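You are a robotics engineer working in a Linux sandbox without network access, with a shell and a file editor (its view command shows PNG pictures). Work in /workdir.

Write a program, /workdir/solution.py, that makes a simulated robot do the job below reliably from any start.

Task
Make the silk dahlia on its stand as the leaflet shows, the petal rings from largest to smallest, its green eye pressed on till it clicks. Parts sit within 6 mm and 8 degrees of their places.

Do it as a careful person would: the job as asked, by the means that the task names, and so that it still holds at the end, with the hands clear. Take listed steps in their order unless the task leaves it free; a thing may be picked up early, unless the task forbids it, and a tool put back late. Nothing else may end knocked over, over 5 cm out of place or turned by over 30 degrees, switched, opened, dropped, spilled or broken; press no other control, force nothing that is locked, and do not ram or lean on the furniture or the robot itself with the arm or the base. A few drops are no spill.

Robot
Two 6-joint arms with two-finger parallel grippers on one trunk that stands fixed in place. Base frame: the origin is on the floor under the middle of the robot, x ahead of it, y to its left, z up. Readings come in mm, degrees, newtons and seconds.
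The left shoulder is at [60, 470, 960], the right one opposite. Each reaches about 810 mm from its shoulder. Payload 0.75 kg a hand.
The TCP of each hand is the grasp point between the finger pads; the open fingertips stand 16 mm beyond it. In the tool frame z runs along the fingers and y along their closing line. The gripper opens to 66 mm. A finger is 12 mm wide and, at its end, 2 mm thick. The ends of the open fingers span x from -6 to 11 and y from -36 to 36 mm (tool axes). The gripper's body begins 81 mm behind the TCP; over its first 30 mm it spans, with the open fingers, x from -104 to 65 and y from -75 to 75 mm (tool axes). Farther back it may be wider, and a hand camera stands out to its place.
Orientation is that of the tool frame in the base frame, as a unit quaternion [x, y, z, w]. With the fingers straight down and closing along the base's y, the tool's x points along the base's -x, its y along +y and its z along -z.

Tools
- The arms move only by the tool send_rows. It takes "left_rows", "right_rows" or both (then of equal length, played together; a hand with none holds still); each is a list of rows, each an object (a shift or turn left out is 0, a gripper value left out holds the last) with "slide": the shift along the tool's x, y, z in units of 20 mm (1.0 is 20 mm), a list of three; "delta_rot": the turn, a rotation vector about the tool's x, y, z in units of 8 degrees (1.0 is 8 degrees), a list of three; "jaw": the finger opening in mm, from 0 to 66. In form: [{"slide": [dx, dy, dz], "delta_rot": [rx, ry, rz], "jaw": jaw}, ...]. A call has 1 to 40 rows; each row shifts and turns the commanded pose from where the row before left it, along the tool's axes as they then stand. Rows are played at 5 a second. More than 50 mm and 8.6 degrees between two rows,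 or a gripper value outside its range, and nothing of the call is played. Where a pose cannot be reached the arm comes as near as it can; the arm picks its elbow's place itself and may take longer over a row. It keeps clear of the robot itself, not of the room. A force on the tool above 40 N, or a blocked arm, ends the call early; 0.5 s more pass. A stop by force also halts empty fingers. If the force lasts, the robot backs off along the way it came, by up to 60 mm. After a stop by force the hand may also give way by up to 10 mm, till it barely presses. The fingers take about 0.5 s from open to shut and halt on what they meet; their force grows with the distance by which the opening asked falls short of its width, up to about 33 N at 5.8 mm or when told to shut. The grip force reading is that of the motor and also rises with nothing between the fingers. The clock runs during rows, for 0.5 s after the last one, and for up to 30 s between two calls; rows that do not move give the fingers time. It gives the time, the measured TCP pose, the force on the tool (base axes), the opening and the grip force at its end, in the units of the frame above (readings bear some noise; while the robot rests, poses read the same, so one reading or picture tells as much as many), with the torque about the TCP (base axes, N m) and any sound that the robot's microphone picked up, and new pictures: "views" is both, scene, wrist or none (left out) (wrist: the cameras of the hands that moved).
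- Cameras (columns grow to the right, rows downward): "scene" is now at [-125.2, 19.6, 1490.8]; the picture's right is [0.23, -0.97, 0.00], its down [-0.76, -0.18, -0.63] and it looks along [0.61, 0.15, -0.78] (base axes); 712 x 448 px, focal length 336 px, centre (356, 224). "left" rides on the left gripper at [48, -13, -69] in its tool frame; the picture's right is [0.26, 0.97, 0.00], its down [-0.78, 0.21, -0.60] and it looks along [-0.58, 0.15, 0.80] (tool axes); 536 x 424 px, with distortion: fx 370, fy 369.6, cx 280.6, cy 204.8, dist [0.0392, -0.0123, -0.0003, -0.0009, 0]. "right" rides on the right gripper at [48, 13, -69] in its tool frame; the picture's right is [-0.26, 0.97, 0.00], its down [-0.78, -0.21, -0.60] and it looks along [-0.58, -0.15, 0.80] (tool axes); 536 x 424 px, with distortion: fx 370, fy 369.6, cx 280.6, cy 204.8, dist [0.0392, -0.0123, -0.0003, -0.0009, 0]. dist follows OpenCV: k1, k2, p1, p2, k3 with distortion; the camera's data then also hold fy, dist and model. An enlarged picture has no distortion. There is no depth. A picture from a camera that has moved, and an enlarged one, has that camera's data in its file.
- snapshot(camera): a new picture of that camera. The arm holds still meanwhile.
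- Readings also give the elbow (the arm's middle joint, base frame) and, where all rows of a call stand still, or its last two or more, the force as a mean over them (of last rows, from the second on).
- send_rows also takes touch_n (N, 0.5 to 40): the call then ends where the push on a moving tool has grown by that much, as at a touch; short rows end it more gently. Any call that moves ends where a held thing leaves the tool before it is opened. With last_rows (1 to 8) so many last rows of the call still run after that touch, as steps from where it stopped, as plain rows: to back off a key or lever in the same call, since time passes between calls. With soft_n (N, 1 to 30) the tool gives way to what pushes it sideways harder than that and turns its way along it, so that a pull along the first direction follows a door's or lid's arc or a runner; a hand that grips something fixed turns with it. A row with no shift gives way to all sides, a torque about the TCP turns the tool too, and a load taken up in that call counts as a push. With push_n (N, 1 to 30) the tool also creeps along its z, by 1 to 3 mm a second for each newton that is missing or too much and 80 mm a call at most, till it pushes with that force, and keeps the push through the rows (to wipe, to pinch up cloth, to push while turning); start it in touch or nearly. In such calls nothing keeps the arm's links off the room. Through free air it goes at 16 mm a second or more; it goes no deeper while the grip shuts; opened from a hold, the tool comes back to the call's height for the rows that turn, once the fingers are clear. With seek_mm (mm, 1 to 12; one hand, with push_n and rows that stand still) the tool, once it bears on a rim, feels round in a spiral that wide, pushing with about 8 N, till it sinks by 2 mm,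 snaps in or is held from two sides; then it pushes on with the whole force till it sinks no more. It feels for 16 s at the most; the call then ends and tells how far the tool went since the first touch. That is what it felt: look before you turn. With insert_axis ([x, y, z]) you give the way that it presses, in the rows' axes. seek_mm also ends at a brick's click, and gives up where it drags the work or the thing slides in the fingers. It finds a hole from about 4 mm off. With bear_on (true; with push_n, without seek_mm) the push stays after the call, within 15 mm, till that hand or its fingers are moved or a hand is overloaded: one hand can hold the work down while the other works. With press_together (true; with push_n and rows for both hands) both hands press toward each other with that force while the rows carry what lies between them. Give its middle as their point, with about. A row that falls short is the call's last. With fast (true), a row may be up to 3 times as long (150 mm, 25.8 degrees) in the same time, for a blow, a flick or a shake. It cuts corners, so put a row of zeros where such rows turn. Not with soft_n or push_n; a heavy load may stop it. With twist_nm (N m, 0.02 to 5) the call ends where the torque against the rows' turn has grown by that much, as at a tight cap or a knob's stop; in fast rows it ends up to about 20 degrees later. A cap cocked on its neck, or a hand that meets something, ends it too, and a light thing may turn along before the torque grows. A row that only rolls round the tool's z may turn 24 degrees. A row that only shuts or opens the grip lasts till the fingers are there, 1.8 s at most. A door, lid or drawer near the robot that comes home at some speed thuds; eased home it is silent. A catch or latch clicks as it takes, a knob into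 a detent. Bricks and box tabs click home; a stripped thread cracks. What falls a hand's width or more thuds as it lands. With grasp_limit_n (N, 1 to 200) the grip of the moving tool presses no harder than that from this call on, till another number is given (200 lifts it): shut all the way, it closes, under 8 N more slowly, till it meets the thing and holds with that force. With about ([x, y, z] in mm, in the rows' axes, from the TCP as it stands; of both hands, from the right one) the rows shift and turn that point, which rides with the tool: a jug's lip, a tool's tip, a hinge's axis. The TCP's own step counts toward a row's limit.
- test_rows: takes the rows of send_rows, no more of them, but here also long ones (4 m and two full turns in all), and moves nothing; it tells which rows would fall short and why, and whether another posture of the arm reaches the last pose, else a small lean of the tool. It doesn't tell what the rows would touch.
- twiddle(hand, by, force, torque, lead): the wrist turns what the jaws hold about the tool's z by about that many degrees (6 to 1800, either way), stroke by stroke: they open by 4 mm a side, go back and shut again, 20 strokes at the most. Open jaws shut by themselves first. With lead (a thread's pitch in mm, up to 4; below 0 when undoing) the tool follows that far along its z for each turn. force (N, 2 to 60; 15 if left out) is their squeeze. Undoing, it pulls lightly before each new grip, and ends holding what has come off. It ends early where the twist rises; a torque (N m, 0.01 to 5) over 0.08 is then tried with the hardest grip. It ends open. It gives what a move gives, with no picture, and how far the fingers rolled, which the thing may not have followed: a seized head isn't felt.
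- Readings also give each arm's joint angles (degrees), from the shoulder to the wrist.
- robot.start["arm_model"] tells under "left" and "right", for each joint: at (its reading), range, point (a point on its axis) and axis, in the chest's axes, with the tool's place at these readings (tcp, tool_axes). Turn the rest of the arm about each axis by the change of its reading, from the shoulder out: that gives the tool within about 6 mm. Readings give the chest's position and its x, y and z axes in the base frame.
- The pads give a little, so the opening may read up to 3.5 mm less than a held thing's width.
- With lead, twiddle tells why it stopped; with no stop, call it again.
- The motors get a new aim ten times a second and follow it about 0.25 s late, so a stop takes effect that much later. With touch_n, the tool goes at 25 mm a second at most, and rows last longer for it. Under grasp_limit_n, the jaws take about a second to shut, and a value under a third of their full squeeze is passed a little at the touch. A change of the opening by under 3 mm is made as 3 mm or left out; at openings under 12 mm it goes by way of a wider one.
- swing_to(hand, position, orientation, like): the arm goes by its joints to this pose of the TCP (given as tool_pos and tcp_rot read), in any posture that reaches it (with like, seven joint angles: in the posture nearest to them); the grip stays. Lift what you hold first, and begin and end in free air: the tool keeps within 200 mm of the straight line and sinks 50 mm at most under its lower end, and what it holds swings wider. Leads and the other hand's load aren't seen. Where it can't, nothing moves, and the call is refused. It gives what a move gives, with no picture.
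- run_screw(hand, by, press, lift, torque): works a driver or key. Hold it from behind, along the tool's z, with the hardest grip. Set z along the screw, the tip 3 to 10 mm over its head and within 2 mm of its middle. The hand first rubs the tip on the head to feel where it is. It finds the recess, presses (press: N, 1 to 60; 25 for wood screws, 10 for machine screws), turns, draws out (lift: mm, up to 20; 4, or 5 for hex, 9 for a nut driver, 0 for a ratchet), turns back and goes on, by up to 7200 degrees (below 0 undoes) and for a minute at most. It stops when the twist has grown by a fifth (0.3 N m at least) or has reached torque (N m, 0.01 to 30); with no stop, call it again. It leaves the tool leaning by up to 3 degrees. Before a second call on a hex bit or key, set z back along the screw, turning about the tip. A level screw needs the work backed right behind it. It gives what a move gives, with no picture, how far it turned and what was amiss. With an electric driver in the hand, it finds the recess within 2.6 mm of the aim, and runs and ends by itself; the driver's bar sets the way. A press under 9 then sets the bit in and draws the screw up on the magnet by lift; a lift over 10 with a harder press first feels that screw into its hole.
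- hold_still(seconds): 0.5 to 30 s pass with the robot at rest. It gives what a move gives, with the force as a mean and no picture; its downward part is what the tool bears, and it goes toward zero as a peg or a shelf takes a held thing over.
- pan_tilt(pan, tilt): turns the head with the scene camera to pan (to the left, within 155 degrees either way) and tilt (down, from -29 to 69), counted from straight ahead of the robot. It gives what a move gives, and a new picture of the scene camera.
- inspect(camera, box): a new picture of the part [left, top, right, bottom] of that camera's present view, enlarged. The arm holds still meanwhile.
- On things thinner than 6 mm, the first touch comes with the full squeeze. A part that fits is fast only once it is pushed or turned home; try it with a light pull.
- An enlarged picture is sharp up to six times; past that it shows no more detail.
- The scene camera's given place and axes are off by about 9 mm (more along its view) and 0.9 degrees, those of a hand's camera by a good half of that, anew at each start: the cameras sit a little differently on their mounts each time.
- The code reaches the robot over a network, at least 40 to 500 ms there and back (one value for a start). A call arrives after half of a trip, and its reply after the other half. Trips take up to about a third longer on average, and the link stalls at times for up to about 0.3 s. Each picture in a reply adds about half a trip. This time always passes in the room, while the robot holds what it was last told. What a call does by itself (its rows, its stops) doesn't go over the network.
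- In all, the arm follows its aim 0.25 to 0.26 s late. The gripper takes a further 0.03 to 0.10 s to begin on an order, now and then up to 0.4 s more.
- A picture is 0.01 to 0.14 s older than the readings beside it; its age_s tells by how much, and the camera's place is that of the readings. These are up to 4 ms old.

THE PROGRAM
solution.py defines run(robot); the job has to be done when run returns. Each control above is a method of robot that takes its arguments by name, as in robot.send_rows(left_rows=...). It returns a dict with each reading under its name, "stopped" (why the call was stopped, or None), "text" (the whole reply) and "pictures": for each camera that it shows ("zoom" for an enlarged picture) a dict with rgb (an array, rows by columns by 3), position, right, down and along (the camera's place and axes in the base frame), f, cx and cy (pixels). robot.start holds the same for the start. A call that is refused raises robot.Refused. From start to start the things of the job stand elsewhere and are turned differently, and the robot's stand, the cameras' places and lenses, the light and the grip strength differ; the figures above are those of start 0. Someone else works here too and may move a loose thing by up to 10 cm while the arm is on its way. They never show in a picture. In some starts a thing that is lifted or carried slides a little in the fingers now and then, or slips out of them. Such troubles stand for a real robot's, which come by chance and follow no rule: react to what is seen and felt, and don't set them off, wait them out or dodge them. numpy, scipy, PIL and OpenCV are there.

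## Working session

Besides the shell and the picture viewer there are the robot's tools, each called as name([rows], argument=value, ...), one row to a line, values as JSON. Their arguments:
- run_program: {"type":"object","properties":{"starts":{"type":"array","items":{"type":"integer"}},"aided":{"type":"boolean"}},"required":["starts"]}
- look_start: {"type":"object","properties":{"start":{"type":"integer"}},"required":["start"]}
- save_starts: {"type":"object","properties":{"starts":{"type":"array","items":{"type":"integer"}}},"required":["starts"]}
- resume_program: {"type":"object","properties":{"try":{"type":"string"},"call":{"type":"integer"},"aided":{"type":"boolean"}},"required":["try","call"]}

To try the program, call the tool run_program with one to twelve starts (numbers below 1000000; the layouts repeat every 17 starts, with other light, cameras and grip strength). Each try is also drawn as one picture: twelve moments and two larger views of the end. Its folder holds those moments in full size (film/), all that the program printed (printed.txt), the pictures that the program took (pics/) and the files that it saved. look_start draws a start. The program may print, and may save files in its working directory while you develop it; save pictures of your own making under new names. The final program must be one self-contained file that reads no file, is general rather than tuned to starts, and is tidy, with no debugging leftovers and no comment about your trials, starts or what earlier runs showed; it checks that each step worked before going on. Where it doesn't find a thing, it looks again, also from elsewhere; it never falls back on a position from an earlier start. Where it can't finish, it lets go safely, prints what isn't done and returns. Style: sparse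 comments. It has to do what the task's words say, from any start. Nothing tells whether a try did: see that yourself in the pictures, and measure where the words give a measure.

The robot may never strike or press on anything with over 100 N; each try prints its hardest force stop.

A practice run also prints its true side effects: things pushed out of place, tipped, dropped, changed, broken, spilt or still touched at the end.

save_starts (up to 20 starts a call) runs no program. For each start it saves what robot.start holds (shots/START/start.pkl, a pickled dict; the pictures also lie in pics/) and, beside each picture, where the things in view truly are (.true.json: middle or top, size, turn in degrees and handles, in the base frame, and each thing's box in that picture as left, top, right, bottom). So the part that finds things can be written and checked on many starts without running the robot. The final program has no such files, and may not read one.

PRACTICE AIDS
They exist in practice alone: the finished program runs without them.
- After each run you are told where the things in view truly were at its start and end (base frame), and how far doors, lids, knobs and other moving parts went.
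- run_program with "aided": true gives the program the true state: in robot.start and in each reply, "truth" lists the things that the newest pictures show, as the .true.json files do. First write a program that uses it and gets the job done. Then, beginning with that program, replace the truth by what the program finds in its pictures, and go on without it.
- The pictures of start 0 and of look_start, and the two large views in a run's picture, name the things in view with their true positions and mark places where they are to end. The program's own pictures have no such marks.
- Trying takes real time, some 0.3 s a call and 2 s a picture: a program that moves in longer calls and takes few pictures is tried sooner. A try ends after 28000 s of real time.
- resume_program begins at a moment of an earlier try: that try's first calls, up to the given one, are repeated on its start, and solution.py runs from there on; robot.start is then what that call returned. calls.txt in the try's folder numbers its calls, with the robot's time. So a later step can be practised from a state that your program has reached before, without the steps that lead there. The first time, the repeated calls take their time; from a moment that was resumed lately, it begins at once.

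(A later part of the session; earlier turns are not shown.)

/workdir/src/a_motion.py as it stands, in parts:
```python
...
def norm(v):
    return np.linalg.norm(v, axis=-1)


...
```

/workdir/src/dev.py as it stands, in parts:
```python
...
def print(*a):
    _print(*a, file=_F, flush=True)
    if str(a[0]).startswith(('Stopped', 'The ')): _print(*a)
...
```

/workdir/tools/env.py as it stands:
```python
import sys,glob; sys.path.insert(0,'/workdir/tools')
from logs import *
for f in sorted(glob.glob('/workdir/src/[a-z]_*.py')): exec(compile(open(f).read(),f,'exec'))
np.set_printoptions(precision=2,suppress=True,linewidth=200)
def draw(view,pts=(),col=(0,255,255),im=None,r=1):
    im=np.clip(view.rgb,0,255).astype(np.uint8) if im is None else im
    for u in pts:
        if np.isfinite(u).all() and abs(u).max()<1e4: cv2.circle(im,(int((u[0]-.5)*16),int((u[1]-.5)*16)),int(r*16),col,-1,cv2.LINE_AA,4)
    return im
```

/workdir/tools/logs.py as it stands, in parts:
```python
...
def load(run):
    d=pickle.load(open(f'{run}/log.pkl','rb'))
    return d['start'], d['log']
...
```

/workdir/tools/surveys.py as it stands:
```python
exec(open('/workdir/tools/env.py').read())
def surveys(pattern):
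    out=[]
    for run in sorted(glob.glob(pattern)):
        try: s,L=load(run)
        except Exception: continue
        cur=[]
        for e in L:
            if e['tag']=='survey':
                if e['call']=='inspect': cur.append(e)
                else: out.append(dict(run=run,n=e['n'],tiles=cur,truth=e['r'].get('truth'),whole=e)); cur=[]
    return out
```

```bash
cd /workdir && cat src/e_hand.py src/f_table.py src/dev.py; cat /tmp/test2.py
```

```text
def finger_corners(width, side):
    """One finger, from the middle of the fingertips: its end, and a section 18 mm farther back."""
    y = width / 2 + 0.05
    corners = [(5, y, 0), (-5, y, 0), (-5, y + 1.6, 0), (5, y + 1.6, 0),
               (7.9, y + 2.05, -18), (-11.9, y + 2.05, -18), (-11.9, y + 10.85, -18), (7.9, y + 10.85, -18)]
    return np.array(corners) * [1, side, 1]


class Hand(Arm):
    """An arm with its camera."""

    def __init__(self, robot, hand):
        super().__init__(robot, hand)
        first = View(robot.start["pictures"][hand])
        self.lens = first.f, first.middle, first.size
        self.mount = np.array([47.8, -12.64 * self.side, -69.45]), Rotation.from_matrix(first.axes @ self.R).as_matrix()
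        self.bias = first.eye - self.p - self.R @ self.mount[0]
        self.tip = np.array([3.3, 0.0, 17.5])
        self.load = self.held = self.view = None
        self.forget()

    def forget(self):
        self.seat, self.sightings = self.mount, []
        self.correct(np.zeros(6))

    def release(self, jaw):
        self.unload()
        self.load = None
        self.grip(jaw)

    def parking(self):
        """Out of the way; with a load farther from the shoulder."""
        return PARK + [0, 25, -25, 0, 0, 0] if self.load else PARK

    def before_camera(self, distance):
        """A point that the camera sees just above the fingertips."""
        return self.seat[0] + unit(self.tip - self.seat[0] + [8, 0, 0]) * distance

    def load_balls(self):
        if self.load is None:
            return NO_LOAD
        top, axis = self.held
        if self.load.name == "stem":
            return np.array([[*(top - axis * depth), 7] for depth in range(0, 179, 22)])
        end = top - axis * self.load.length
        return np.c_[np.vstack([circle(end, axis, self.load.size / 2 * k, 12) for k in (0.05, 0.5, 1)]), np.full(36, 3)]

    def camera(self):
        return Camera(self.p + self.R @ self.seat[0], self.seat[1] @ self.R.T, *self.lens)

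    def look(self, points, border=0.0):
        box = self.camera().box(points, border)
        view = View(self.robot.inspect(camera=self.hand, box=box)["pictures"]["zoom"])
        R = Rotation.from_matrix(view.axes.T @ self.mount[1]).as_matrix()
        view.bias = view.eye - R @ self.mount[0] - self.told[0]
        self.locate(view.eye - R @ self.mount[0], R)
        camera = self.camera()
        view.eye, view.axes, self.view = camera.eye, camera.axes, view
        return view

    def fit_errors(self, seen):
        """Add a sighting of a resting point and fit the joints' offsets and the camera's seat; gives its place and scatter."""
        self.sightings.append((self.motors, self.view.axes @ (seen - self.view.eye)))
        motors, point = (np.array(column) for column in zip(*self.sightings))
        spread = np.array([0.01, 0.5, 0.5, 3, 2, 3, 4, 4, 5, 0.6, 0.6, 0.6, 1])
        ray, far = unit(point), norm(point) / 150

        def places(x):
            p, R = self.fk(motors + x[:6])
            axes = R @ (self.mount[1] @ turn(x[9:12])).T
            seen = p + R @ (self.mount[0] + x[6:9]) + np.einsum("nij,nj->ni", axes, point * (1 + x[12] / 100 * far[:, None]))
            return seen, axes

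        def errors(x):
            seen, axes = places(x)
            miss = np.einsum("nji,nj->ni", axes, seen - x[13:])
            return np.r_[across(miss, ray).ravel() / 0.2, np.sum(miss * ray, 1) / (0.5 * far ** 2), x[:13] / spread]

        x = np.r_[np.zeros(13), places(np.zeros(13))[0][0]]
        x = least_squares(errors, least_squares(errors, x).x, loss="soft_l1").x
        self.seat = self.mount[0] + x[6:9], self.mount[1] @ turn(x[9:12])
        self.correct(x[:6])
        return x[13:], 0.2 * np.sort(norm(errors(x)[:3 * len(point)].reshape(-1, 3)))[-2:][0]

    def find_fingertips(self):
        def finger_lines(view, tip, axis):
            return np.vstack([hull_lines(view, finger_corners(view.jaw, side) + tip, 4, 0.7) for side in (-1, 1)])

        views = []
        for jaw in (60, 16):
            self.send([], jaw, rest=4)
            ends = np.vstack([finger_corners(jaw, side)[:4] for side in (-1, 1)]) + self.tip
            view = self.look(self.p + ends @ self.R.T, 10)
            view.eye, view.axes, view.jaw = self.seat[0], self.seat[1], self.width
            views.append(view)
        self.grip(60)
        tip, _, share = fit_shape(views, finger_lines, self.tip, UP, (20, 12, 6, 3, 2), (3, 0.01))
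        print('tip', self.hand, tip, share)
        if share > 0.4 and norm(tip - self.tip) < 5:
            self.tip = tip


def viewing_poses(hand, target, posts, count):
    """Unlike postures from which the hand's camera sees the target."""
    rng = np.random.default_rng(0)
    R = np.array([leaning(UP, heading(rng.uniform(0, 360)), rng.uniform(0, 50)) for _ in range(1500)])
    R = turn(rng.normal(0, 6, (len(R), 3))) @ R
    ray = unit(unit(hand.tip - hand.seat[0]) + rng.uniform(-0.1, 0.1, (len(R), 3)) + [0.12, 0, 0.08])
    p = target - np.einsum("nij,nj->ni", R, hand.seat[0] + ray * rng.uniform(135, 210, (len(R), 1)))
    q, cost = rate_poses(hand, p, R, posts)
    q = q[(cost < 2.5) & (np.einsum("nj,nj->n", R[:, 2], ray) < -0.78)]
    weighted = q * [3, 2, 1.5, 1.5, 1.5, 0.5]
    chosen = [np.argmin(norm(weighted - np.median(weighted, 0)))]
    while len(chosen) < count:
        chosen.append(np.argmax(norm(weighted[:, None] - weighted[chosen]).min(1)))
    order = [chosen.pop(0)]
    while chosen:
        order.append(chosen.pop(np.argmin(norm(q[chosen] - q[order[-1]]))))
    return q[order]


def finger_cloud(width):
    """Points along both fingers, from the middle of the fingertips."""
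    corners = np.array([finger_corners(width, side) for side in (-1, 1)])
    return np.linspace(corners[:, :4], corners[:, :4] + 2.5 * (corners[:, 4:] - corners[:, :4]), 7).reshape(-1, 3)


class Head:
    """The scene camera."""

    def __init__(self, robot):
        self.robot = robot
        self.whole = View(robot.pan_tilt(pan=0, tilt=50)["pictures"]["scene"])
        self.fix = np.eye(3)

    def camera(self):
        return Camera(self.whole.eye, self.whole.axes @ self.fix.T, self.whole.f, self.whole.middle, self.whole.size)

    def zoom(self, box):
        view = View(self.robot.inspect(camera="scene", box=[float(edge) for edge in box])["pictures"]["zoom"])
        view.axes = view.axes @ self.fix.T
        return view

    def tiles(self):
        """Enlarged pictures that cover the table."""
        pixels = self.camera().project(np.array([(x, y, TABLE) for x in AREA[0] for y in AREA[1]]))
        low, high = np.maximum(pixels.min(0), 0), np.minimum(pixels.max(0), self.whole.size)
        half = self.whole.size / 8
        spots = [np.linspace(a + h, b - h, int(np.ceil((b - a) / (1.95 * h)))) for a, b, h in zip(low, high, half)]
        return [self.zoom([x - half[0], y - half[1], x + half[0], y + half[1]]) for x in spots[0] for y in spots[1]]

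    def correct(self, seen, true):
        self.fix = turn_onto(seen - self.whole.eye, true - self.whole.eye) @ self.fix


PINE = np.array([170, 142, 106])
LEAFLET = ((-205, 0), (205, 0)), ((-200, 95), (200, 95)), ((-210, 0), (-210, 130)), ((210, 0), (210, 130))


def blurred(image, width):
    return cv2.GaussianBlur(image.astype(np.float32), (0, 0), width, borderType=cv2.BORDER_REPLICATE)


def room(mask):
    """The distance from each pixel to the nearest one outside the mask."""
    return cv2.distanceTransform(mask.astype(np.uint8), cv2.DIST_L2, 5)


def peaks(score, least, apart):
    """Pixels of the score's peaks, the highest first."""
    rows, columns = np.nonzero((score > least) & (score == ndimage.maximum_filter(score, apart)))
    found = []
    for k in np.argsort(-score[rows, columns])[:200]:
        if all(norm(pixel - [columns[k], rows[k]]) > apart / 2 for pixel in found):
            found.append(np.array([columns[k], rows[k]], float))
    return found


def match(image, shape, reach, turns, step=2):
    """How much more of the image lies inside shape(u, v) than round it, and at which turn most so."""
    small = cv2.resize(image.astype(np.float32), None, fx=1 / step, fy=1 / step, interpolation=cv2.INTER_AREA)
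    y, x = np.mgrid[-reach // step:reach // step + 1, -reach // step:reach // step + 1] * step
    scores = []
    for c, s, _ in heading(turns):
        inside, outside = shape(x * c + y * s, y * c - x * s)
        scores.append(cv2.filter2D(small, -1, np.float32(inside / inside.sum() - outside / outside.sum())))
    size = image.shape[::-1]
    return cv2.resize(np.max(scores, 0), size), cv2.resize(np.float32(turns)[np.argmax(scores, 0)], size, interpolation=cv2.INTER_NEAREST)


def collar_shape(u, v):
    leaves = np.hypot((np.abs(u) - 34) / 27, v / 15)
    return (leaves < 0.9) | (np.hypot(u, v) < 6), (leaves > 1.2) & (leaves < 1.5) & (np.abs(u) > 10)


def rod_shape(u, v):
    return (np.abs(u) < 88) & (np.abs(v) < 2.5), (np.abs(u) < 88) & (np.abs(np.abs(v) - 11) < 3)


class Table(View):
    """Pictures from one place, joined to a view straight down with a pixel to the millimetre of the table."""

    def __init__(self, views):
        eye, corner = views[0].eye, np.array(AREA)[::-1, 0]
        Camera.__init__(self, eye, [[0, 1, 0], [1, 0, 0], -UP], eye[2] - TABLE, eye[1::-1] - corner, np.ptp(AREA, 1)[::-1])
        self.pixels = np.dstack(np.indices(self.size[::-1])[::-1]) + 0.5
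        self.points = self.place(self.pixels, TABLE)
        total, weights = 0.0, 1e-6
        for view in views:
            pixels = view.project(self.points)
            weight = np.clip(np.minimum(pixels, view.size - pixels).min(-1), 0, 20) * (view.depth(self.points) > 0)
            total, weights = total + view.colours(pixels) * weight[..., None], weights + weight
        self.open = weights > 2
        rgb = total / weights[..., None]
        self.rgb = blurred(rgb * PINE / np.median(rgb[self.open], 0), 0.7)
        hue, self.saturation, self.value = cv2.split(cv2.cvtColor(self.rgb / 255, cv2.COLOR_RGB2HSV))
        self.hue = (hue + 90) % 360 - 90

    def place(self, pixels, z):
        return self.on_plane(pixels, UP * z)

    def coloured(self, low, high, saturation):
        return self.open & (self.hue > low) & (self.hue < high) & (self.saturation > saturation)

    def outline(self, points):
        mask = np.zeros(self.open.shape, np.uint8)
        return cv2.fillConvexPoly(mask, cv2.convexHull(self.project(points).astype(np.int32)), 1) > 0

    def covered(self, posts):
        """What lies in or behind these posts."""
        mask = np.zeros(self.open.shape, bool)
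        for x, y, radius, top in posts:
            mask |= self.outline(np.vstack([circle([x, y, z], UP, radius) for z in (TABLE, min(top, self.eye[2] - 60))]))
        return mask

    def top(self):
        """What lies behind the table's front edge."""
        wood = blurred(self.coloured(20, 55, 0.2) & (self.value > 0.36), 4) > 0.8
        right, left = np.median(wood.argmax(0).reshape(2, -1), 1)
        return self.pixels[..., 1] > right + (left - right) * (2 * self.pixels[..., 0] / self.size[0] - 0.5) + 12

    def leaflet(self):
        """Posts along the leaflet, which leans back by 30 degrees; found by its outline and the line over its last pictures."""
        field, best = edge_field(self, 0.25), (0.1, [])
        feet = np.stack(np.meshgrid(np.arange(590, 850, 4), np.arange(-240, 241, 4), TABLE), -1).reshape(-1, 1, 3)
        for back, size in itertools.product(heading(np.arange(-18, 19, 2)), (0.97, 1, 1.03)):
            sheet, scores = np.array([np.cross(UP, back), back / 2 + UP * 0.866]) * size, []
            for line in LEAFLET:
                pixels = self.project(feet + np.linspace(*line, 24) @ sheet)
                dx, dy = unit(pixels[:, -1] - pixels[:, 0]).T
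                found = cv2.remap(field, np.float32(pixels / 4 - 0.5), None, cv2.INTER_LINEAR).mean(1)
                scores.append(np.maximum(found[:, 0] * (dy * dy - dx * dx) - found[:, 1] * 2 * dx * dy, 0.03))
            score = np.exp(np.log(scores).mean(0))
            if score.max() > best[0]:
                best = score.max(), feet[np.argmax(score)] + back * 58 + sheet[0] * np.arange(-180, 181, 20)[:, None]
        return [(x, y, 66, 1005) for x, y, _ in best[1]]

    def stand(self, guess, spread):
        """The middle of the stand's top."""
        def is_grey(view, top, axis):
            columns, rows = np.clip(view.project(circle(top, axis, 42)), 0, view.size - 1).astype(int).T
            return np.percentile(self.saturation[rows, columns], 20) < 0.2

        top, _, share = find_shape(self, guess, [UP], rim_lines, 2, spread, is_grey, 0.1, 20)
        return self.place(self.project(top), STAND_TOP) if share > 0.3 else None

    def stem(self):
        """The stem's tip where it stands, or its middle where it lies."""
        green = self.coloured(52, 150, 0.25)
        thin = green & (room(room(green) < 5) > 7)
        heights = np.arange(-KNOB - 10, 11, 2)
        tips = self.place(self.pixels[thin][::2], BOARD + STEM_LENGTH)
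        pixels = self.project(tips[:, None] + UP * heights[:, None]) - 0.5
        along = ndimage.map_coordinates(np.float32(room(~thin) < 3), np.moveaxis(pixels, -1, 0)[::-1], order=0)
        score = along @ np.where((heights > -KNOB) & (heights < 0), 1, -1) / len(heights)
        if score.max(initial=0) > 0.55:
            return tips[np.argmax(score)]
        lying = peaks(match(thin, rod_shape, 90, np.arange(0, 180, 2.0))[0], 0.35, 100)
        return self.place(lying[0], BOARD) if lying else None

    def greens(self, collars, posts):
        """Pixels that may be leaf collars, and those that may be the calyx."""
        green, found = self.coloured(76, 150, 0.25) & ~self.covered(posts), []
        green = room(room(green) < 4) <= 4
        for _ in range(collars):
            score, turns = match(green, collar_shape, 80, np.arange(0, 180, 10.0))
            for pixel in peaks(score, 0.55, 60)[:1]:
                c, s, _ = heading(turns[int(pixel[1]), int(pixel[0])])
                offsets = self.pixels - pixel
                green &= np.hypot((offsets @ [c, s] / 68) ** 2, (offsets @ [-s, c] / 25) ** 2) > 1
                found.append(pixel)
        rest = peaks(blurred(green, 12), 0.07, 45)
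        return found + rest[::-1], rest

    def pinks(self):
        """The middle and width of each pink patch; patches that touch are parted at their neck."""
        pink = ndimage.binary_fill_holes(self.coloured(-60, 10, 0.2))
        depth, labels = blurred(room(pink), 4), ndimage.label(pink)[0]
        seeds = np.array(peaks(depth, 7, 51)).reshape(-1, 2)
        cells = tuple(seeds.astype(int).T[::-1])
        found = []
        for k, label in enumerate(labels[cells]):
            pixels = self.pixels[labels == label]
            pixels = pixels[np.argmin(norm(pixels[:, None] - seeds) - depth[cells] + 1e4 * (labels[cells] != label), 1) == k]
            if len(pixels) > 300:
                points = self.place(cv2.convexHull(np.float32(pixels))[:, 0], BOARD + 18)
                points = across(points, unit(points.mean(0) - self.eye))
                found.append((pixels.mean(0), norm(points[:, None] - points).max()))
        return found

    def creams(self, posts):
        """The cream ring hardly differs from the table but by the edges of its petals."""
        plain = self.open & (self.hue > 12) & (self.hue < 55) & (self.saturation < 0.62) & ~self.covered(posts)
        light = np.log(self.value + 0.05)
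        gy, gx = np.gradient(light - blurred(light, 2.5))
        strength = np.hypot(gx, gy) + 1e-6
        weight = np.clip(strength / 0.012 - 0.6, 0, 1) * (room(plain) > 7) * (self.value > 0.9 * blurred(self.value, 14))
        xx, xy, yy = (blurred(weight * a * b / strength ** 2, 11) for a, b in ((gx, gx), (gx, gy), (gy, gy)))
        score = xx + yy - np.hypot(xx - yy, 2 * xy)
        return peaks(score, 0.14, 50)[:3]

    def find(self, parts, posts):
        """Places at which each part may lie, the likeliest first; the posts are things that could pass for one."""
        collars, calyxes = self.greens(sum(part.colour == "leaf" for part in parts), posts)
        pixels = {"leaf": collars, "green": calyxes, "cream": self.creams(posts),
                  "yellow": peaks(blurred(self.coloured(30, 52, 0.68), 8), 0.15, 40),
                  "lime": peaks(blurred(room(self.coloured(52, 78, 0.5)) > 2.5, 5), 0.15, 30)}
        found = {part: pixels.get(part.colour, []) for part in parts}
        rings, pinks = [part for part in parts if part.colour == "pink"], self.pinks()
        misfit = np.array([[width - 0.965 * ring.size for _, width in pinks] for ring in rings]).reshape(len(rings), len(pinks))
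        refused = [[sum(norm(self.project(place) - pixel) < 25 for place in ring.too_small) for pixel, _ in pinks] for ring in rings]
        cost = np.minimum(misfit ** 2, 200 + np.abs(misfit)) + 500 * np.reshape(refused, misfit.shape)
        for ring, pink in zip(*linear_sum_assignment(cost)):
            if -30 < misfit[ring, pink] < 10:
                found[rings[ring]] = [pinks[pink][0]]
        return {part: [np.r_[self.place(pixel, BOARD + (part.length + part.rim) * 0.6)[:2], BOARD + part.length] for pixel in found[part]]
                for part in parts}

    def free_spots(self, hands, radius, posts):
        """Bare places on the table, first those well within these hands' reach and with room to work."""
        bare = self.coloured(30, 45, 0.1) & (np.abs(self.value - blurred(self.value, 5)) < 0.15 * self.value)
        gap = room(np.pad(blurred(bare, 1.5) > 0.5, 1))[1:-1, 1:-1] - radius
        reach = np.max([np.abs(norm(self.points[..., :2] - hand.shoulder[:2]) - 470) for hand in hands], 0)
        cost = np.maximum(35 - gap, 0) * 10 + reach
        room_round = np.minimum(gap_to(self.points, posts), self.points[..., 1] - AREA[1][0] - 20)
        cost += 200 * (self.points[..., 0] < 340) + np.maximum(140 - room_round, 0)
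        return self.points[::25, ::25].reshape(-1, 3)[np.argsort(cost[::25, ::25].ravel())[:150]]


import pickle as _pickle, traceback as _tb, time as _time
class Spy:
    def __init__(s, robot):
        s._r = robot; s.start = robot.start; s.Refused = robot.Refused; s.log = []; s.tag = None; s.n = 0; s.truth = {}
        s.t = 0
    def __getattr__(s, name):
        f = getattr(s._r, name)
        def call(**k):
            s.n += 1
            r = f(**k)
            e = {a: b for a, b in r.items() if a not in ('pictures', 'arm_model')}
            e['pictures'] = {c: {**{a: b for a, b in p.items() if a != 'rgb'}, 'png': cv2.imencode('.jpg', p['rgb'][..., ::-1], [cv2.IMWRITE_JPEG_QUALITY, 96, cv2.IMWRITE_JPEG_SAMPLING_FACTOR, cv2.IMWRITE_JPEG_SAMPLING_FACTOR_444])[1]} for c, p in (r.get('pictures') or {}).items()}
            s.t = r.get('t', s.t)
            if r.get('heard'): print('  [%d] HEARD' % s.n, r['heard'])
            if r.get('stopped'): print('  [%d] STOP' % s.n, r['stopped'])
            s.log.append(dict(n=s.n, call=name, args=k, tag=s.tag, r=e))
            return r
        return call
    def save(s):
        _pickle.dump(dict(start=s.start, log=s.log), open('log.pkl', 'wb'))
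np.set_printoptions(precision=2, suppress=True, linewidth=200)
_F = open('notes.txt', 'w')
_print = print
def print(*a):
    _print(*a, file=_F, flush=True)
    if str(a[0]).startswith(('Stopped', 'The ')): _print(*a)
def note(*a): print('  [%d]' % SPY.n, *a)
_run = run
def run(robot):
    global SPY
    SPY = Spy(robot)
    try:
        _run(SPY)
    except Exception:
        print(_tb.format_exc()); _print(_tb.format_exc()[-300:])
    SPY.save()
    print('END calls', SPY.n, 'cpu', round(_time.process_time()))
_fs = find_shape
def find_shape(view, guess, axes, shape, *a, **k):
    out = _fs(view, guess, axes, shape, *a, **k)
    if 'SPY' in globals() and shape.__name__ != 'eye_lines':
        SPY.log[-1].setdefault('shape', []).append((shape.__name__, view.eye, view.axes, guess, axes, [x for x in a if not callable(x)], out))
    return out
_fb = find_bore
def find_bore(view, *a):
    out = _fb(view, *a)
    if 'SPY' in globals(): SPY.log[-1].setdefault('bore', []).append((view.eye, view.axes, a, out))
    return out
_run2 = run
def run(robot):
    import resource
    _run2(robot)
    print('rss', resource.getrusage(resource.RUSAGE_SELF).ru_maxrss // 1024)

_plant = Job.plant_stem
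def plant_stem(self, hand):
    if not getattr(self, 'dropped', 0):
        self.dropped = 1
        rng = np.random.default_rng(int(abs(self.stand[0] * 100)))
        end = self.stem_in_hand(hand)
        spot = self.stand + [rng.uniform(-90, 30), -rng.uniform(70, 130), 20]
        R = self.stance(hand, [spot], end, leanings(UP, [44])[0])
        R = turn(rng.normal(0, 3, 3)) @ R
        self.go(hand, hand.ik(spot - R @ end, R), rest=2)
        note('TEST drop stem'); hand.grip(30); hand.grip(0)
    return _plant(self, hand)
Job.plant_stem = plant_stem
def try_pick(self, part):
    hand = self.need(part); self.pick(hand, part); return hand
def work(self):
    for hand in self.hands:
        hand.swing(PARK)
    self.head = Head(self.robot)
    self.survey()
    for hand in self.hands:
        self.attempt(self.calibrate, hand)
    self.attempt(self.align)
    try: self.attempt(self.set_stem)
    except Trouble as e: note('TEST stem failed', e); self.tip = self.stand + UP * TIP_HEIGHT
    for goal in (90, 140, None):
        hand = self.attempt(self.try_pick, self.crown)
        note('TEST picked', hand.held)
        if goal is None: break
        top, axis = hand.held
        spot = self.table.free_spots([hand], 40, self.posts())[0] + UP * (16 if goal == 90 else 75)
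        R = leanings(UP, np.arange(-100, 101, 4))[0]
        R = self.stance(hand, [spot], top, R, np.abs(angle(R @ axis, UP) - goal))
        note('TEST tumble', angle(R @ axis, UP))
        self.go(hand, hand.ik(spot + UP * 40 - R @ top, R)); hand.move(spot - R @ top, R, 8)
        hand.release(50); self.back_off(hand); self.survey()
Job.work = work; Job.try_pick = try_pick
```

```bash
cd /workdir && cat tools/jumps.py; python3 tools/jumps.py 047 2>&1 | head -70; cat runs/047_start89/notes.txt | cut -c1-200 | head -80
```

```text
# things that jump between two sightings while no hand holds them
import sys; sys.path.insert(0,'/workdir/tools')
from logs import *
for d in sorted(sum([glob.glob('runs/'+a+'*') for a in sys.argv[1:]],[])):
    try: s,L=load(d)
    except Exception: continue
    last={}
    for i,e in enumerate(L):
        T=e['r'].get('truth',[])
        for t in T:
            key=(t['name'],round(max(t['size'])/4)) if 'ring' in t['name'] else (t['name'],)
            if 'collar' in t['name']: continue
            c=np.array(t['centre'])
            if key in last and c[2]<770 and last[key][0][2]<770 and np.linalg.norm(c-last[key][0])>20 and e['n']-last[key][1]<12:
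                r=next(x['r'] for x in L[i::-1] if 'left_tool_pos' in x['r'])
                print(d,key,last[key][1],e['n'],'t',r['t'],last[key][0],'->',c,'hand dist',[int(np.linalg.norm(r[h+'_tool_pos']-last[key][0])) for h in ('left','right')])
            last[key]=c,e['n']
runs/047_start87 ('flower stand',) 99 100 t 161.4 [486.  19. 760.] -> [495. 111. 760.] hand dist [79, 636]
runs/047_start95 ('stamen crown',) 435 436 t 868.7 [ 549. -441.  757.] -> [ 512. -413.  747.] hand dist [1017, 91]
  [11] leaflet [ 711.12  -53.93   66.   1005.  ]
== calibrate ['left']
  [45] calibrated left 82 mm ring 11 [ 0.    0.11  0.28  1.78 -0.3   1.44] scatter 0.18
tip left [ 3.16 -0.05 17.6 ] 0.5816733067729084
== calibrate ['right']
  [87] calibrated right calyx 6 [ 0.    0.64 -0.29 -0.39 -1.47  0.68] scatter 3.72
  [87] TROUBLE the calyx did not serve to calibrate the right arm
  [102] leaflet [ 711.12  -53.93   66.   1005.  ]
  [102] SURVEY stem [ 631.89 -410.58  748.  ] [ 560.24 -320.81  926.  ]
  [102] SURVEY first leaf collar [ 304.09 -193.04  766.  ] [ 304.09 -258.36  766.  ]
  [102] SURVEY second leaf collar [ 574.15 -346.11  766.  ] [ 669.7  -303.21  766.  ]
  [102] SURVEY calyx [ 460.98 -209.67  760.  ] [ 486.45 -216.52  760.  ]
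  [102] SURVEY 48 mm ring [ 352.45 -291.05  757.  ] [ 402.9 -325.   757. ]
  [102] SURVEY stamen crown [ 493.29 -384.41  757.  ] [ 560.78 -384.41  757.  ]
  [102] SURVEY eye [ 440.47 -356.05  762.  ] [ 520.68 -361.92  762.  ]
  [137] calibrated right 48 mm ring 11 [-0.   -0.28 -0.05 -1.04 -1.24 -0.17] scatter 0.17
tip right [ 2.59 -0.1  17.19] 0.5775193798449613
== align []
  [147]    sight stand's hole [426.85  61.86 780.68] share 0.66
  [149]    sight stand's hole [427.19  61.93 779.48] share 0.72
  [153]    sight stand's hole [432.43  54.36 781.42] share 0.62
  [155]    sight stand's hole [432.58  54.2  781.98] share 0.68
  [158]    sight stand's hole [426.97  61.63 780.06] share 0.75
  [160]    sight stand's hole [427.23  61.96 779.49] share 0.69
  [160] waists [-0.33  0.85] 780.8604624180037 781.8264489031869
  [168] leaflet [ 755.12  -45.93   66.   1005.  ]
  [168] SURVEY stem [ 560.24 -320.81  926.  ] [ 597.85 -321.56  926.  ]
  [168] SURVEY first leaf collar [ 304.09 -258.36  766.  ] [ 712.6  -301.26  766.  ]
  [168] SURVEY second leaf collar [ 669.7  -303.21  766.  ] [ 331.39 -253.49  766.  ]
  [168] SURVEY calyx [ 486.45 -216.52  760.  ] [ 520.75 -211.63  760.  ]
  [168] SURVEY 124 mm ring [471.29 359.5  757.  ] [506.49 378.76 757.  ]
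  [168] SURVEY 110 mm ring [291.   202.35 757.  ] [317.92 214.55 757.  ]
  [168] SURVEY 96 mm ring [307.84 401.73 757.  ] [335.48 418.99 757.  ]
  [168] SURVEY 82 mm ring [424.53 214.26 757.  ] [456.9  228.42 757.  ]
  [168] SURVEY 62 mm ring [ 567.04 -149.93  757.  ] [ 605.27 -143.94  757.  ]
  [168] SURVEY 48 mm ring [ 402.9 -325.   757. ] [ 432.97 -321.12  757.  ]
  [168] SURVEY stamen crown [ 560.78 -384.41  757.  ] [ 597.95 -383.44  757.  ]
  [168] SURVEY eye [ 520.68 -361.92  762.  ] [ 555.89 -359.96  762.  ]
== set_stem []
  [181] stem [-0.32  0.13 -0.85]
  [183] stem in hand [18.31 -1.35 -1.57] 4.3
  [185] stem in hand [18.34 -0.25 -1.47] 4.0
  [186] TEST drop stem
  [188] TROUBLE the stem is not in the fingers
  [203] leaflet [ 755.12  -45.93   66.   1005.  ]
  [210] outline 3 [418.12  79.41 806.19] [0.44 0.82 0.36] off 3.82
  [210] TROUBLE the stem is not where it was seen
  [226] leaflet [ 755.12  -45.93   66.   1005.  ]
  [233] outline 3 [417.21  79.56 806.3 ] [0.44 0.82 0.36] off 3.76
  [233] TROUBLE the stem is not where it was seen
  [249] leaflet [ 755.12  -45.93   66.   1005.  ]
  [255] outline 3 [417.38  77.84 805.33] [0.44 0.82 0.37] off 4.23
  [255] TROUBLE the stem is not where it was seen
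  [270] leaflet [ 755.12  -45.93   66.   1005.  ]
  [277] outline 3 [420.33  79.42 804.1 ] [0.45 0.82 0.35] off 3.37
  [277] TROUBLE the stem is not where it was seen
  [293] leaflet [ 755.12  -45.93   66.   1005.  ]
  [300] outline 3 [417.73  79.4  806.39] [0.44 0.82 0.36] off 3.54
  [300] TROUBLE the stem is not where it was seen
  [316] leaflet [ 755.12  -45.93   66.   1005.  ]
  [316] SURVEY stem [348.94 -47.49 748.  ] [384.56  -7.91 748.  ]
  [322] outline 3 [417.59  78.39 806.57] [0.44 0.82 0.36] off 0.96
  [322] TROUBLE the stem is not where it was seen
  [338] leaflet [ 755.12  -45.93   66.   1005.  ]
  [338] SURVEY stem [384.56  -7.91 748.  ] [348.94 -47.49 748.  ]
  [344] outline 3 [418.4   79.51 805.06] [0.45 0.82 0.35] off 3.88
  [344] TROUBLE the stem is not where it was seen
  [344] TEST stem failed the stem is not where it was seen
== try_pick ['stamen crown']
  [351] outline 3 [ 618.82 -396.39  752.79] [ 0.12 -0.44  0.89] off 0.26
  [354]    view [ 0.05 -0.29  1.11] tilt 22 28 mark 0.67
  [357]    view [ 0.35 -0.47  0.52] tilt 28 39 mark 0.76
  [365] at [-0.83  0.2   0.39] up -0.8 [0.6 0.2 2. ] tilt 28 lean 36
  [367] in hand [ 1.59 -0.01 14.73] moved 2.2 turned 0.2 lean 35.4 side 0.0 seen 35.4 0.9 mark 0.77 27.7
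  [369] in hand [ 1.85  0.04 14.32] moved 0.5 turned 0.5 lean 35.4 side -0.5 seen 35.3 -1.5 mark 0.76 27.7
  [369] TEST picked (array([ 1.85,  0.04, 14.32]), array([ 0.58, -0.01, -0.81]))
  [369] TEST tumble 83.42770191952495
  [382] SURVEY stem [348.94 -47.49 748.  ] [384.56  -7.91 748.  ]
== try_pick ['stamen crown']
  [388] outline 3 [ 532.12 -501.54  753.75] [ 0.17  0.98 -0.01] off 0.21
```

```bash
cd /workdir && cat tools/tr.py tools/show.py tools/logs.py; python3 - <<'E'
import sys; sys.path.insert(0,'tools')
from logs import *
s,L=load('runs/047_start89')
last={}
for e in L[:170]:
    for t in e['r'].get('truth',[]):
        key=(t['name'],round(max(t['size'])/4))
        c=np.array(t['centre'])
        if 'collar' in t['name']: key=(t['name'], c[0]>500)
        if key not in last or np.linalg.norm(c-last[key])>3:
            print(e['n'],e['call'],key,last.get(key),c)
        last[key]=c
E
ls runs/047_start89; cat runs/047_start89/printed.txt | head
```

```text
# tr.py RUN from to name [hand]: truth of a thing with the hand's readings
import sys; sys.path.insert(0,'/workdir/tools')
from logs import *
s,L=load(sys.argv[1]); a,b=int(sys.argv[2]),int(sys.argv[3]); name=sys.argv[4]; size=int(sys.argv[5]) if len(sys.argv)>5 else None
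for e in L[a-1:b]:
    r=e['r']; h='left' if 'left_rows' in e['args'] else 'right'
    T=[(t['centre'],t.get('tilt')) for t in r.get('truth',[]) if name in t['name'] and (size is None or t['size'][0]==size)]
    if e['call']=='send_rows': print(e['n'],h[0],r[h+'_tool_pos'],'w',r[h+'_gripper_width'],r[h+'_grasp_force'],r[h+'_contact_force'],r.get('heard') or '',*[str(t).replace('.0','') for t in T])
    else: print(e['n'],e['call'],*[str(t).replace('.0','') for t in T])
import sys
exec(open('/workdir/tools/env.py').read())
s,L=load(sys.argv[1] if '/' in sys.argv[1] else last(sys.argv[1]))
a,b=int(sys.argv[2]),int(sys.argv[3]); cols=int(sys.argv[4]) if len(sys.argv)>4 else 4
ims=[];lab=[]
for e in L:
    if a<=e['n']<=b and e['r']['pictures']:
        ims.append(pic(e)['rgb']); lab.append(f"{e['n']} {e['tag'] or ''}")
sheet(ims,cols,1400//cols,labels=lab)
import pickle, cv2, glob, numpy as np
def load(run):
    d=pickle.load(open(f'{run}/log.pkl','rb'))
    return d['start'], d['log']
def pic(e,cam=None):
    ps=e['r']['pictures']; p=dict(ps[cam] if cam else next(iter(ps.values())))
    p['rgb']=np.ascontiguousarray(cv2.imdecode(p['png'],1)[...,::-1]); return p
def last(start='*'): return sorted(glob.glob(f'runs/*_start{start}'))[-1]
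def sheet(ims,cols=4,W=380,out='/tmp/m.png',labels=None):
    ims=[cv2.resize(m,(W,int(m.shape[0]*W/m.shape[1])),interpolation=cv2.INTER_AREA) for m in ims]
    H=max(m.shape[0] for m in ims); rows=(len(ims)+cols-1)//cols
    o=np.zeros((rows*H,cols*W,3),np.uint8)
    for i,m in enumerate(ims):
        if m.ndim==2: m=np.dstack([m]*3)
        o[(i//cols)*H:(i//cols)*H+m.shape[0],(i%cols)*W:(i%cols+1)*W]=m
        if labels: cv2.putText(o,str(labels[i]),((i%cols)*W+2,(i//cols)*H+12),0,.42,(0,255,255),1,cv2.LINE_AA)
    cv2.imwrite(out,o[...,::-1])
def plot(panels,out='/tmp/m.png',W=1400,H=300):
    ims=[]
    for x,Y,name in panels:
        im=np.full((H,W,3),255,np.uint8); x=np.array(x,float); Y=np.array(Y,float).reshape(len(x),-1); lo,hi=Y.min(),Y.max()
        X=(40+(x-x.min())/np.ptp(x)*(W-50)).astype(int)
        for v in np.linspace(lo,hi,7):
            y=int(H-10-(v-lo)/(hi-lo)*(H-20)); cv2.line(im,(40,y),(W,y),(220,220,220)); cv2.putText(im,'%.1f'%v,(0,y+4),0,.4,(0,0,0))
        for k in range(0,len(x),max(1,len(x)//14)): cv2.putText(im,'%g'%x[k],(X[k],H-2),0,.4,(0,0,0))
        for k,c in zip(range(Y.shape[1]),[(0,0,255),(0,160,0),(255,0,0),(0,160,220),(200,0,200),(0,0,0)]):
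            P=np.c_[X,(H-10-(Y[:,k]-lo)/(hi-lo)*(H-20)).astype(int)]
            cv2.polylines(im,[P],False,c,1,cv2.LINE_AA)
            for p in P: cv2.circle(im,tuple(map(int,p)),2,c,-1)
        cv2.putText(im,name,(60,14),0,.5,(0,0,0)); ims.append(im)
    cv2.imwrite(out,np.vstack(ims))
1 swing_to ('flower stand', 25) None [424.  57. 760.]
1 swing_to ('dahlia stem', 44) None [ 552. -358.  837.]
1 swing_to ('dahlia leaf collar', np.False_) None [ 331. -198.  757.]
1 swing_to ('dahlia leaf collar', np.True_) None [ 630. -363.  750.]
1 swing_to ('dahlia calyx', 12) None [ 499. -215.  754.]
1 swing_to ('petal ring', 31) None [497. 380. 754.]
1 swing_to ('petal ring', 28) None [308. 212. 758.]
1 swing_to ('petal ring', 24) None [322. 419. 760.]
1 swing_to ('petal ring', 20) None [446. 227. 761.]
1 swing_to ('petal ring', 16) None [ 592. -167.  762.]
1 swing_to ('petal ring', 12) None [ 377. -298.  760.]
1 swing_to ('stamen crown', 8) None [ 534. -398.  755.]
1 swing_to ('flower eye', 4) None [ 480. -369.  755.]
1 swing_to ('dahlia trimmings board', 75) None [ 465. -280.  757.]
1 swing_to ('dahlia parts board', 75) None [446. 306. 747.]
12 send_rows ('dahlia leaflet', 105) None [789. -41. 873.]
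76 send_rows ('dahlia stem', 44) [ 552. -358.  837.] [ 593. -354.  850.]
76 send_rows ('dahlia leaf collar', np.False_) [ 331. -198.  757.] [ 353. -199.  848.]
76 send_rows ('dahlia calyx', 12) [ 499. -215.  754.] [ 511. -215.  792.]
76 send_rows ('petal ring', 16) [ 592. -167.  762.] [ 601. -166.  768.]
76 send_rows ('petal ring', 12) [ 377. -298.  760.] [ 398. -299.  836.]
76 send_rows ('stamen crown', 8) [ 534. -398.  755.] [ 545. -398.  780.]
76 send_rows ('flower eye', 4) [ 480. -369.  755.] [ 494. -369.  798.]
76 send_rows ('dahlia trimmings board', 75) [ 465. -280.  757.] [ 480. -280.  805.]
79 send_rows ('dahlia stem', 44) [ 593. -353.  850.] [ 617. -342.  837.]
79 send_rows ('dahlia leaf collar', np.False_) [ 353. -199.  848.] [ 337. -269.  750.]
79 send_rows ('dahlia leaf collar', np.True_) [ 631. -363.  750.] [ 731. -316.  749.]
79 send_rows ('dahlia calyx', 12) [ 511. -215.  792.] [ 527. -222.  754.]
79 send_rows ('petal ring', 16) [ 601. -166.  768.] [ 603. -149.  762.]
79 send_rows ('petal ring', 12) [ 398. -299.  836.] [ 434. -333.  760.]
79 send_rows ('stamen crown', 8) [ 545. -398.  780.] [ 614. -400.  750.]
79 send_rows ('flower eye', 4) [ 494. -369.  798.] [ 566. -375.  755.]
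79 send_rows ('dahlia trimmings board', 75) [ 480. -280.  805.] [ 511. -293.  757.]
calls.txt
film
film.png
log.pkl
notes.txt
pics
printed.txt
solution.py
```

```bash
cd /workdir && python3 tools/tr.py runs/047_start89 46 82 "trimmings board" | cut -c1-200; sed -n 70,82p runs/047_start89/calls.txt | cut -c1-250; python3 tools/show.py runs/047_start89 70 86 4
```

```text
46 l [332.6, 455.7, 1099.1] w 59.9 0.0 [1.1, -0.8, -2.6] 
47 l [317.1, 462.2, 1114.5] w 59.9 0.1 [0.9, -1.0, -2.6] 
48 l [317.1, 462.2, 1114.9] w 59.9 0.0 [0.9, -0.2, -2.5] 
49 inspect
50 l [317.2, 462.0, 1115.2] w 15.5 0.0 [0.6, -0.4, -1.3] 
51 inspect
52 l [316.5, 462.2, 1116.2] w 60.3 0.1 [-1.7, 0.2, -2.7] 
53 l [266.8, 465.2, 1095.6] w 60.3 0.1 [3.1, 0.2, 0.9] 
54 r [464.6, -203.8, 839.7] w 59.9 0.0 [-4.3, -2.3, 0.7]  ([465, -280, 757], 0)
55 inspect ([465, -280, 757], 0)
56 inspect ([465, -280, 757], 0)
57 r [444.4, -165.3, 870.9] w 59.9 0.1 [-6.6, -6.8, -0.3]  ([465, -280, 757], 0)
58 inspect ([465, -280, 757], 0)
59 inspect ([465, -280, 757], 0)
60 r [406.0, -171.5, 841.9] w 59.9 0.1 [3.0, 4.6, -2.3]  ([465, -280, 757], 0)
61 inspect ([465, -280, 757], 0)
62 inspect ([465, -280, 757], 0)
63 r [378.2, -250.2, 833.1] w 59.9 0.0 [1.0, 3.1, -2.6]  ([465, -280, 757], 0)
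64 inspect ([465, -280, 757], 0)
65 inspect ([465, -280, 757], 0)
66 r [415.5, -215.2, 870.1] w 59.9 0.1 [-0.2, -0.1, -2.2]  ([465, -280, 757], 0)
67 inspect ([465, -280, 757], 0)
68 inspect ([465, -280, 757], 0)
69 r [374.2, -257.7, 855.3] w 59.9 0.2 [2.9, 1.5, -1.9]  ([465, -280, 757], 0)
70 r [414.5, -285.4, 837.6] w 59.9 0.0 [0.8, 0.3, 1.8]  ([465, -280, 757], 0)
71 inspect ([465, -280, 757], 0)
72 inspect ([465, -280, 757], 0)
73 r [481.4, -252.9, 814.8] w 59.9 0.0 [-3.4, -0.2, 1.4]  ([465, -280, 757], 0)
74 inspect ([465, -280, 757], 0)
75 inspect ([465, -280, 757], 0)
76 r [516.1, -276.6, 838.3] w 59.9 0.0 [-11.7, -3.1, 7.6]  ([480, -280, 805], 19)
77 inspect ([480, -280, 805], 19)
78 inspect ([480, -280, 805], 19)
79 r [502.2, -173.1, 861.7] w 59.9 0.1 [2.9, 1.9, -0.9]  ([511, -293, 757], 0)
80 inspect ([511, -293, 757], 0)
81 inspect ([511, -293, 757], 0)
82 r [447.4, -198.3, 838.6] w 59.9 0.1 [5.3, 3.2, -1.3]  ([511, -293, 757], 0)
70 124.3 s send_rows
71 124.3 s inspect
72 124.7 s inspect
73 127.7 s send_rows
74 127.8 s inspect
75 128.1 s inspect
76 131.4 s send_rows
77 131.4 s inspect
78 131.8 s inspect
79 135.5 s send_rows
80 135.6 s inspect
81 136.0 s inspect
82 138.9 s send_rows
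```

View /tmp/m.png

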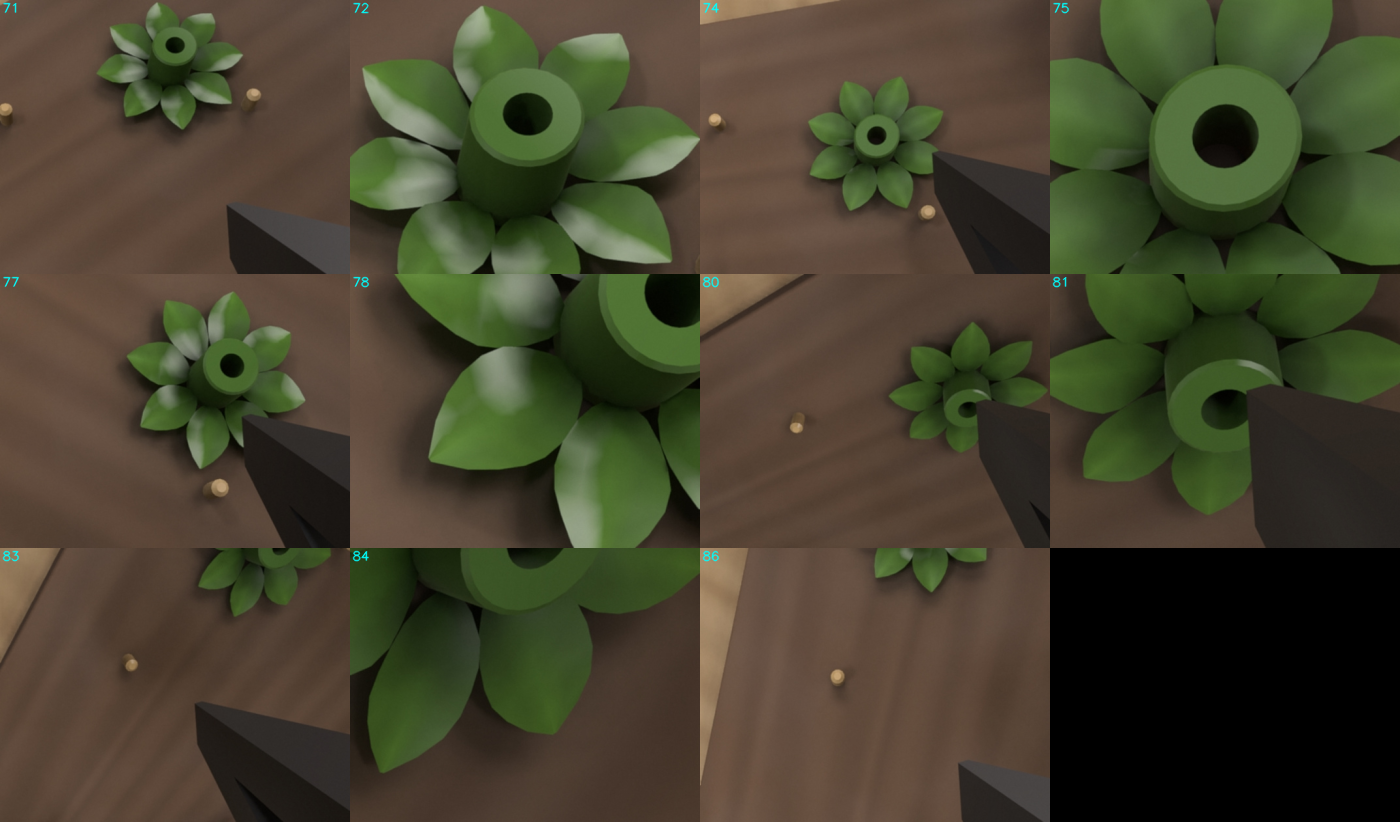

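```bash
cd /workdir && cat tools/env.py tools/fake.py; ls tools; ls -la surveys.pkl; cat tools/chk_survey.py
```

```text
import sys,glob; sys.path.insert(0,'/workdir/tools')
from logs import *
for f in sorted(glob.glob('/workdir/src/[a-z]_*.py')): exec(compile(open(f).read(),f,'exec'))
np.set_printoptions(precision=2,suppress=True,linewidth=200)
def draw(view,pts=(),col=(0,255,255),im=None,r=1):
    im=np.clip(view.rgb,0,255).astype(np.uint8) if im is None else im
    for u in pts:
        if np.isfinite(u).all() and abs(u).max()<1e4: cv2.circle(im,(int((u[0]-.5)*16),int((u[1]-.5)*16)),int(r*16),col,-1,cv2.LINE_AA,4)
    return im
exec(open('/workdir/tools/env.py').read())
import json,types
def note(*a): pass
def layout(k):
    s=pickle.load(open(f'/workdir/shots/{k}/start.pkl','rb'))
    T=[]
    for f in glob.glob(f'/workdir/shots/{k}/**/*.true.json',recursive=True):
        for t in (lambda j: j if isinstance(j,list) else j.get('things',j))(json.load(open(f))):
            if not any(u['name']==t['name'] and u['centre']==t['centre'] for u in T): T.append(t)
    return s,T
def job_for(k):
    s,T=layout(k)
    job=Job(types.SimpleNamespace(start=s,Refused=RuntimeError)); job.aligned=True
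    by=lambda n:[t for t in T if n in t['name']]
    job.stand=np.r_[by('stand')[0]['centre'][:2],780.]; job.tip=job.stand+UP*TIP_HEIGHT
    job.block=np.r_[by('dahlia stem')[0]['centre'][:2],780.]
    rings=sorted(by('petal ring'),key=lambda t:-t['size'][0])
    things=by('collar')+by('calyx')+rings+by('crown')+by('eye')
    job.loose.remove(job.stem)
    for p,t in zip(job.parts,things): p.place=np.r_[t['centre'][:2],748+p.length]; p.truth=t
    for h in job.hands: h.q=PARK.copy(); h.p,h.R=h.fk(PARK); h.look=lambda *a:None
    return job,len(things)
bores.py
chk_bores.py
chk_survey.py
drops.py
env.py
fake.py
forces.py
grips.py
jumps.py
kin.py
logs.py
mont.py
p.sh
plot.py
show.py
stub.py
sub.py
surveys.py
t.sh
tips.py
tr.py
-rw-r--r-- 1 agent agent 68763767 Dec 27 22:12 surveys.pkl
exec(open('/workdir/tools/surveys.py').read())
import time
S=surveys(sys.argv[1]); ims=[]; lab=[]; seen=set(); worst={}; margins=[]
for s in S:
    tr=s['truth'] or []
    get=lambda k,size=None:[t for t in tr if k in t['name'] and (size is None or t['size'][0]==size)]
    key=(s['run'],tuple(tuple(t['centre']) for t in tr if t['centre'][2]<800 and 'board' not in t['name']), tuple(t['centre'][2]>800 for t in tr))
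    if key in seen or not get('stand'): continue
    seen.add(key)
    T=Table([View(pic(e)) for e in s['tiles']])
    walls=T.leaflet(); T.open&=~T.covered(walls); st=T.stand(); tst=np.array(get('stand')[0]['centre'])+UP*20
    bad=[]
    if st is None or norm(st-tst)>35: bad.append(('stand',st)); st=tst
    off=st-tst
    lf=get('leaflet')
    if not walls or (lf and norm(np.mean(walls,0)[:2]-lf[0]['centre'][:2]-off[:2])>30): bad.append('leaflet')
    posts=[(*st[:2],54,STAND_TOP)]
    stem=get('stem'); c=np.array(stem[0]['centre']) if stem else None
    if c is not None and norm(c[:2]-tst[:2])>60 and 830<c[2]<845:
        f=T.stem(); blk=c+off
        if f is None or norm((f-c-off)[:2])>25: bad.append(('stem',f))
        else: worst['stem']=max(worst.get('stem',0),norm((f-c-off)[:2]))
        posts.append((*blk[:2],10,930))
    elif c is None or norm(c[:2]-tst[:2])<20: T.open&=~T.covered([(*st[:2],70,900),(*st[:2],30,935)])
    if 'blk' in globals(): posts.append((*blk[:2],26,BOARD+36))
    col=[t for t in get('collar') if t['centre'][2]<790]
    P=[col[:1] if len(col)==2 else [],col[-1:],get('calyx')]+[get('ring',z) for z in (124,110,96,82,62,48)]+[get('crown'),get('eye')]
    parts={p:np.array(t[0]['centre']) for p,t in zip(leaflet_parts(),P) if t and t[0]['centre'][2]<790}
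    F=T.find(list(parts),posts)
    for p,c in parts.items():
        d=[norm((f-c-off)[:2]) for f in F[p]]; k=int(np.argmin(d)) if d else -1
        if k<0 or d[k]>28 or k>(p.colour=='leaf' and len(col)==2): bad.append((p.name,k,round(d[k]) if d else None))
        else: worst[p.colour]=max(worst.get(p.colour,0),round(d[k]))
        if p.colour=='cream' and len(F[p]): margins.append([round(float(T.dbg[int(q[1]),int(q[0])]),2) for q in T.creams(posts)[:2]])
    if bad:
        print(s['run'],s['n'],bad); im=np.clip(T.rgb,0,255).astype(np.uint8); im[~T.open]//=2
        for p in parts: draw(T,[T.project(f) for f in F[p][:1]],(0,255,255),im,5)
        ims.append(im[::-1,::-1][40:,100:-30]); lab.append(f"{s['run']} {s['n']}")
print(len(seen),worst); print(*margins)
if ims: sheet(ims[:8],2,700,labels=lab)
```

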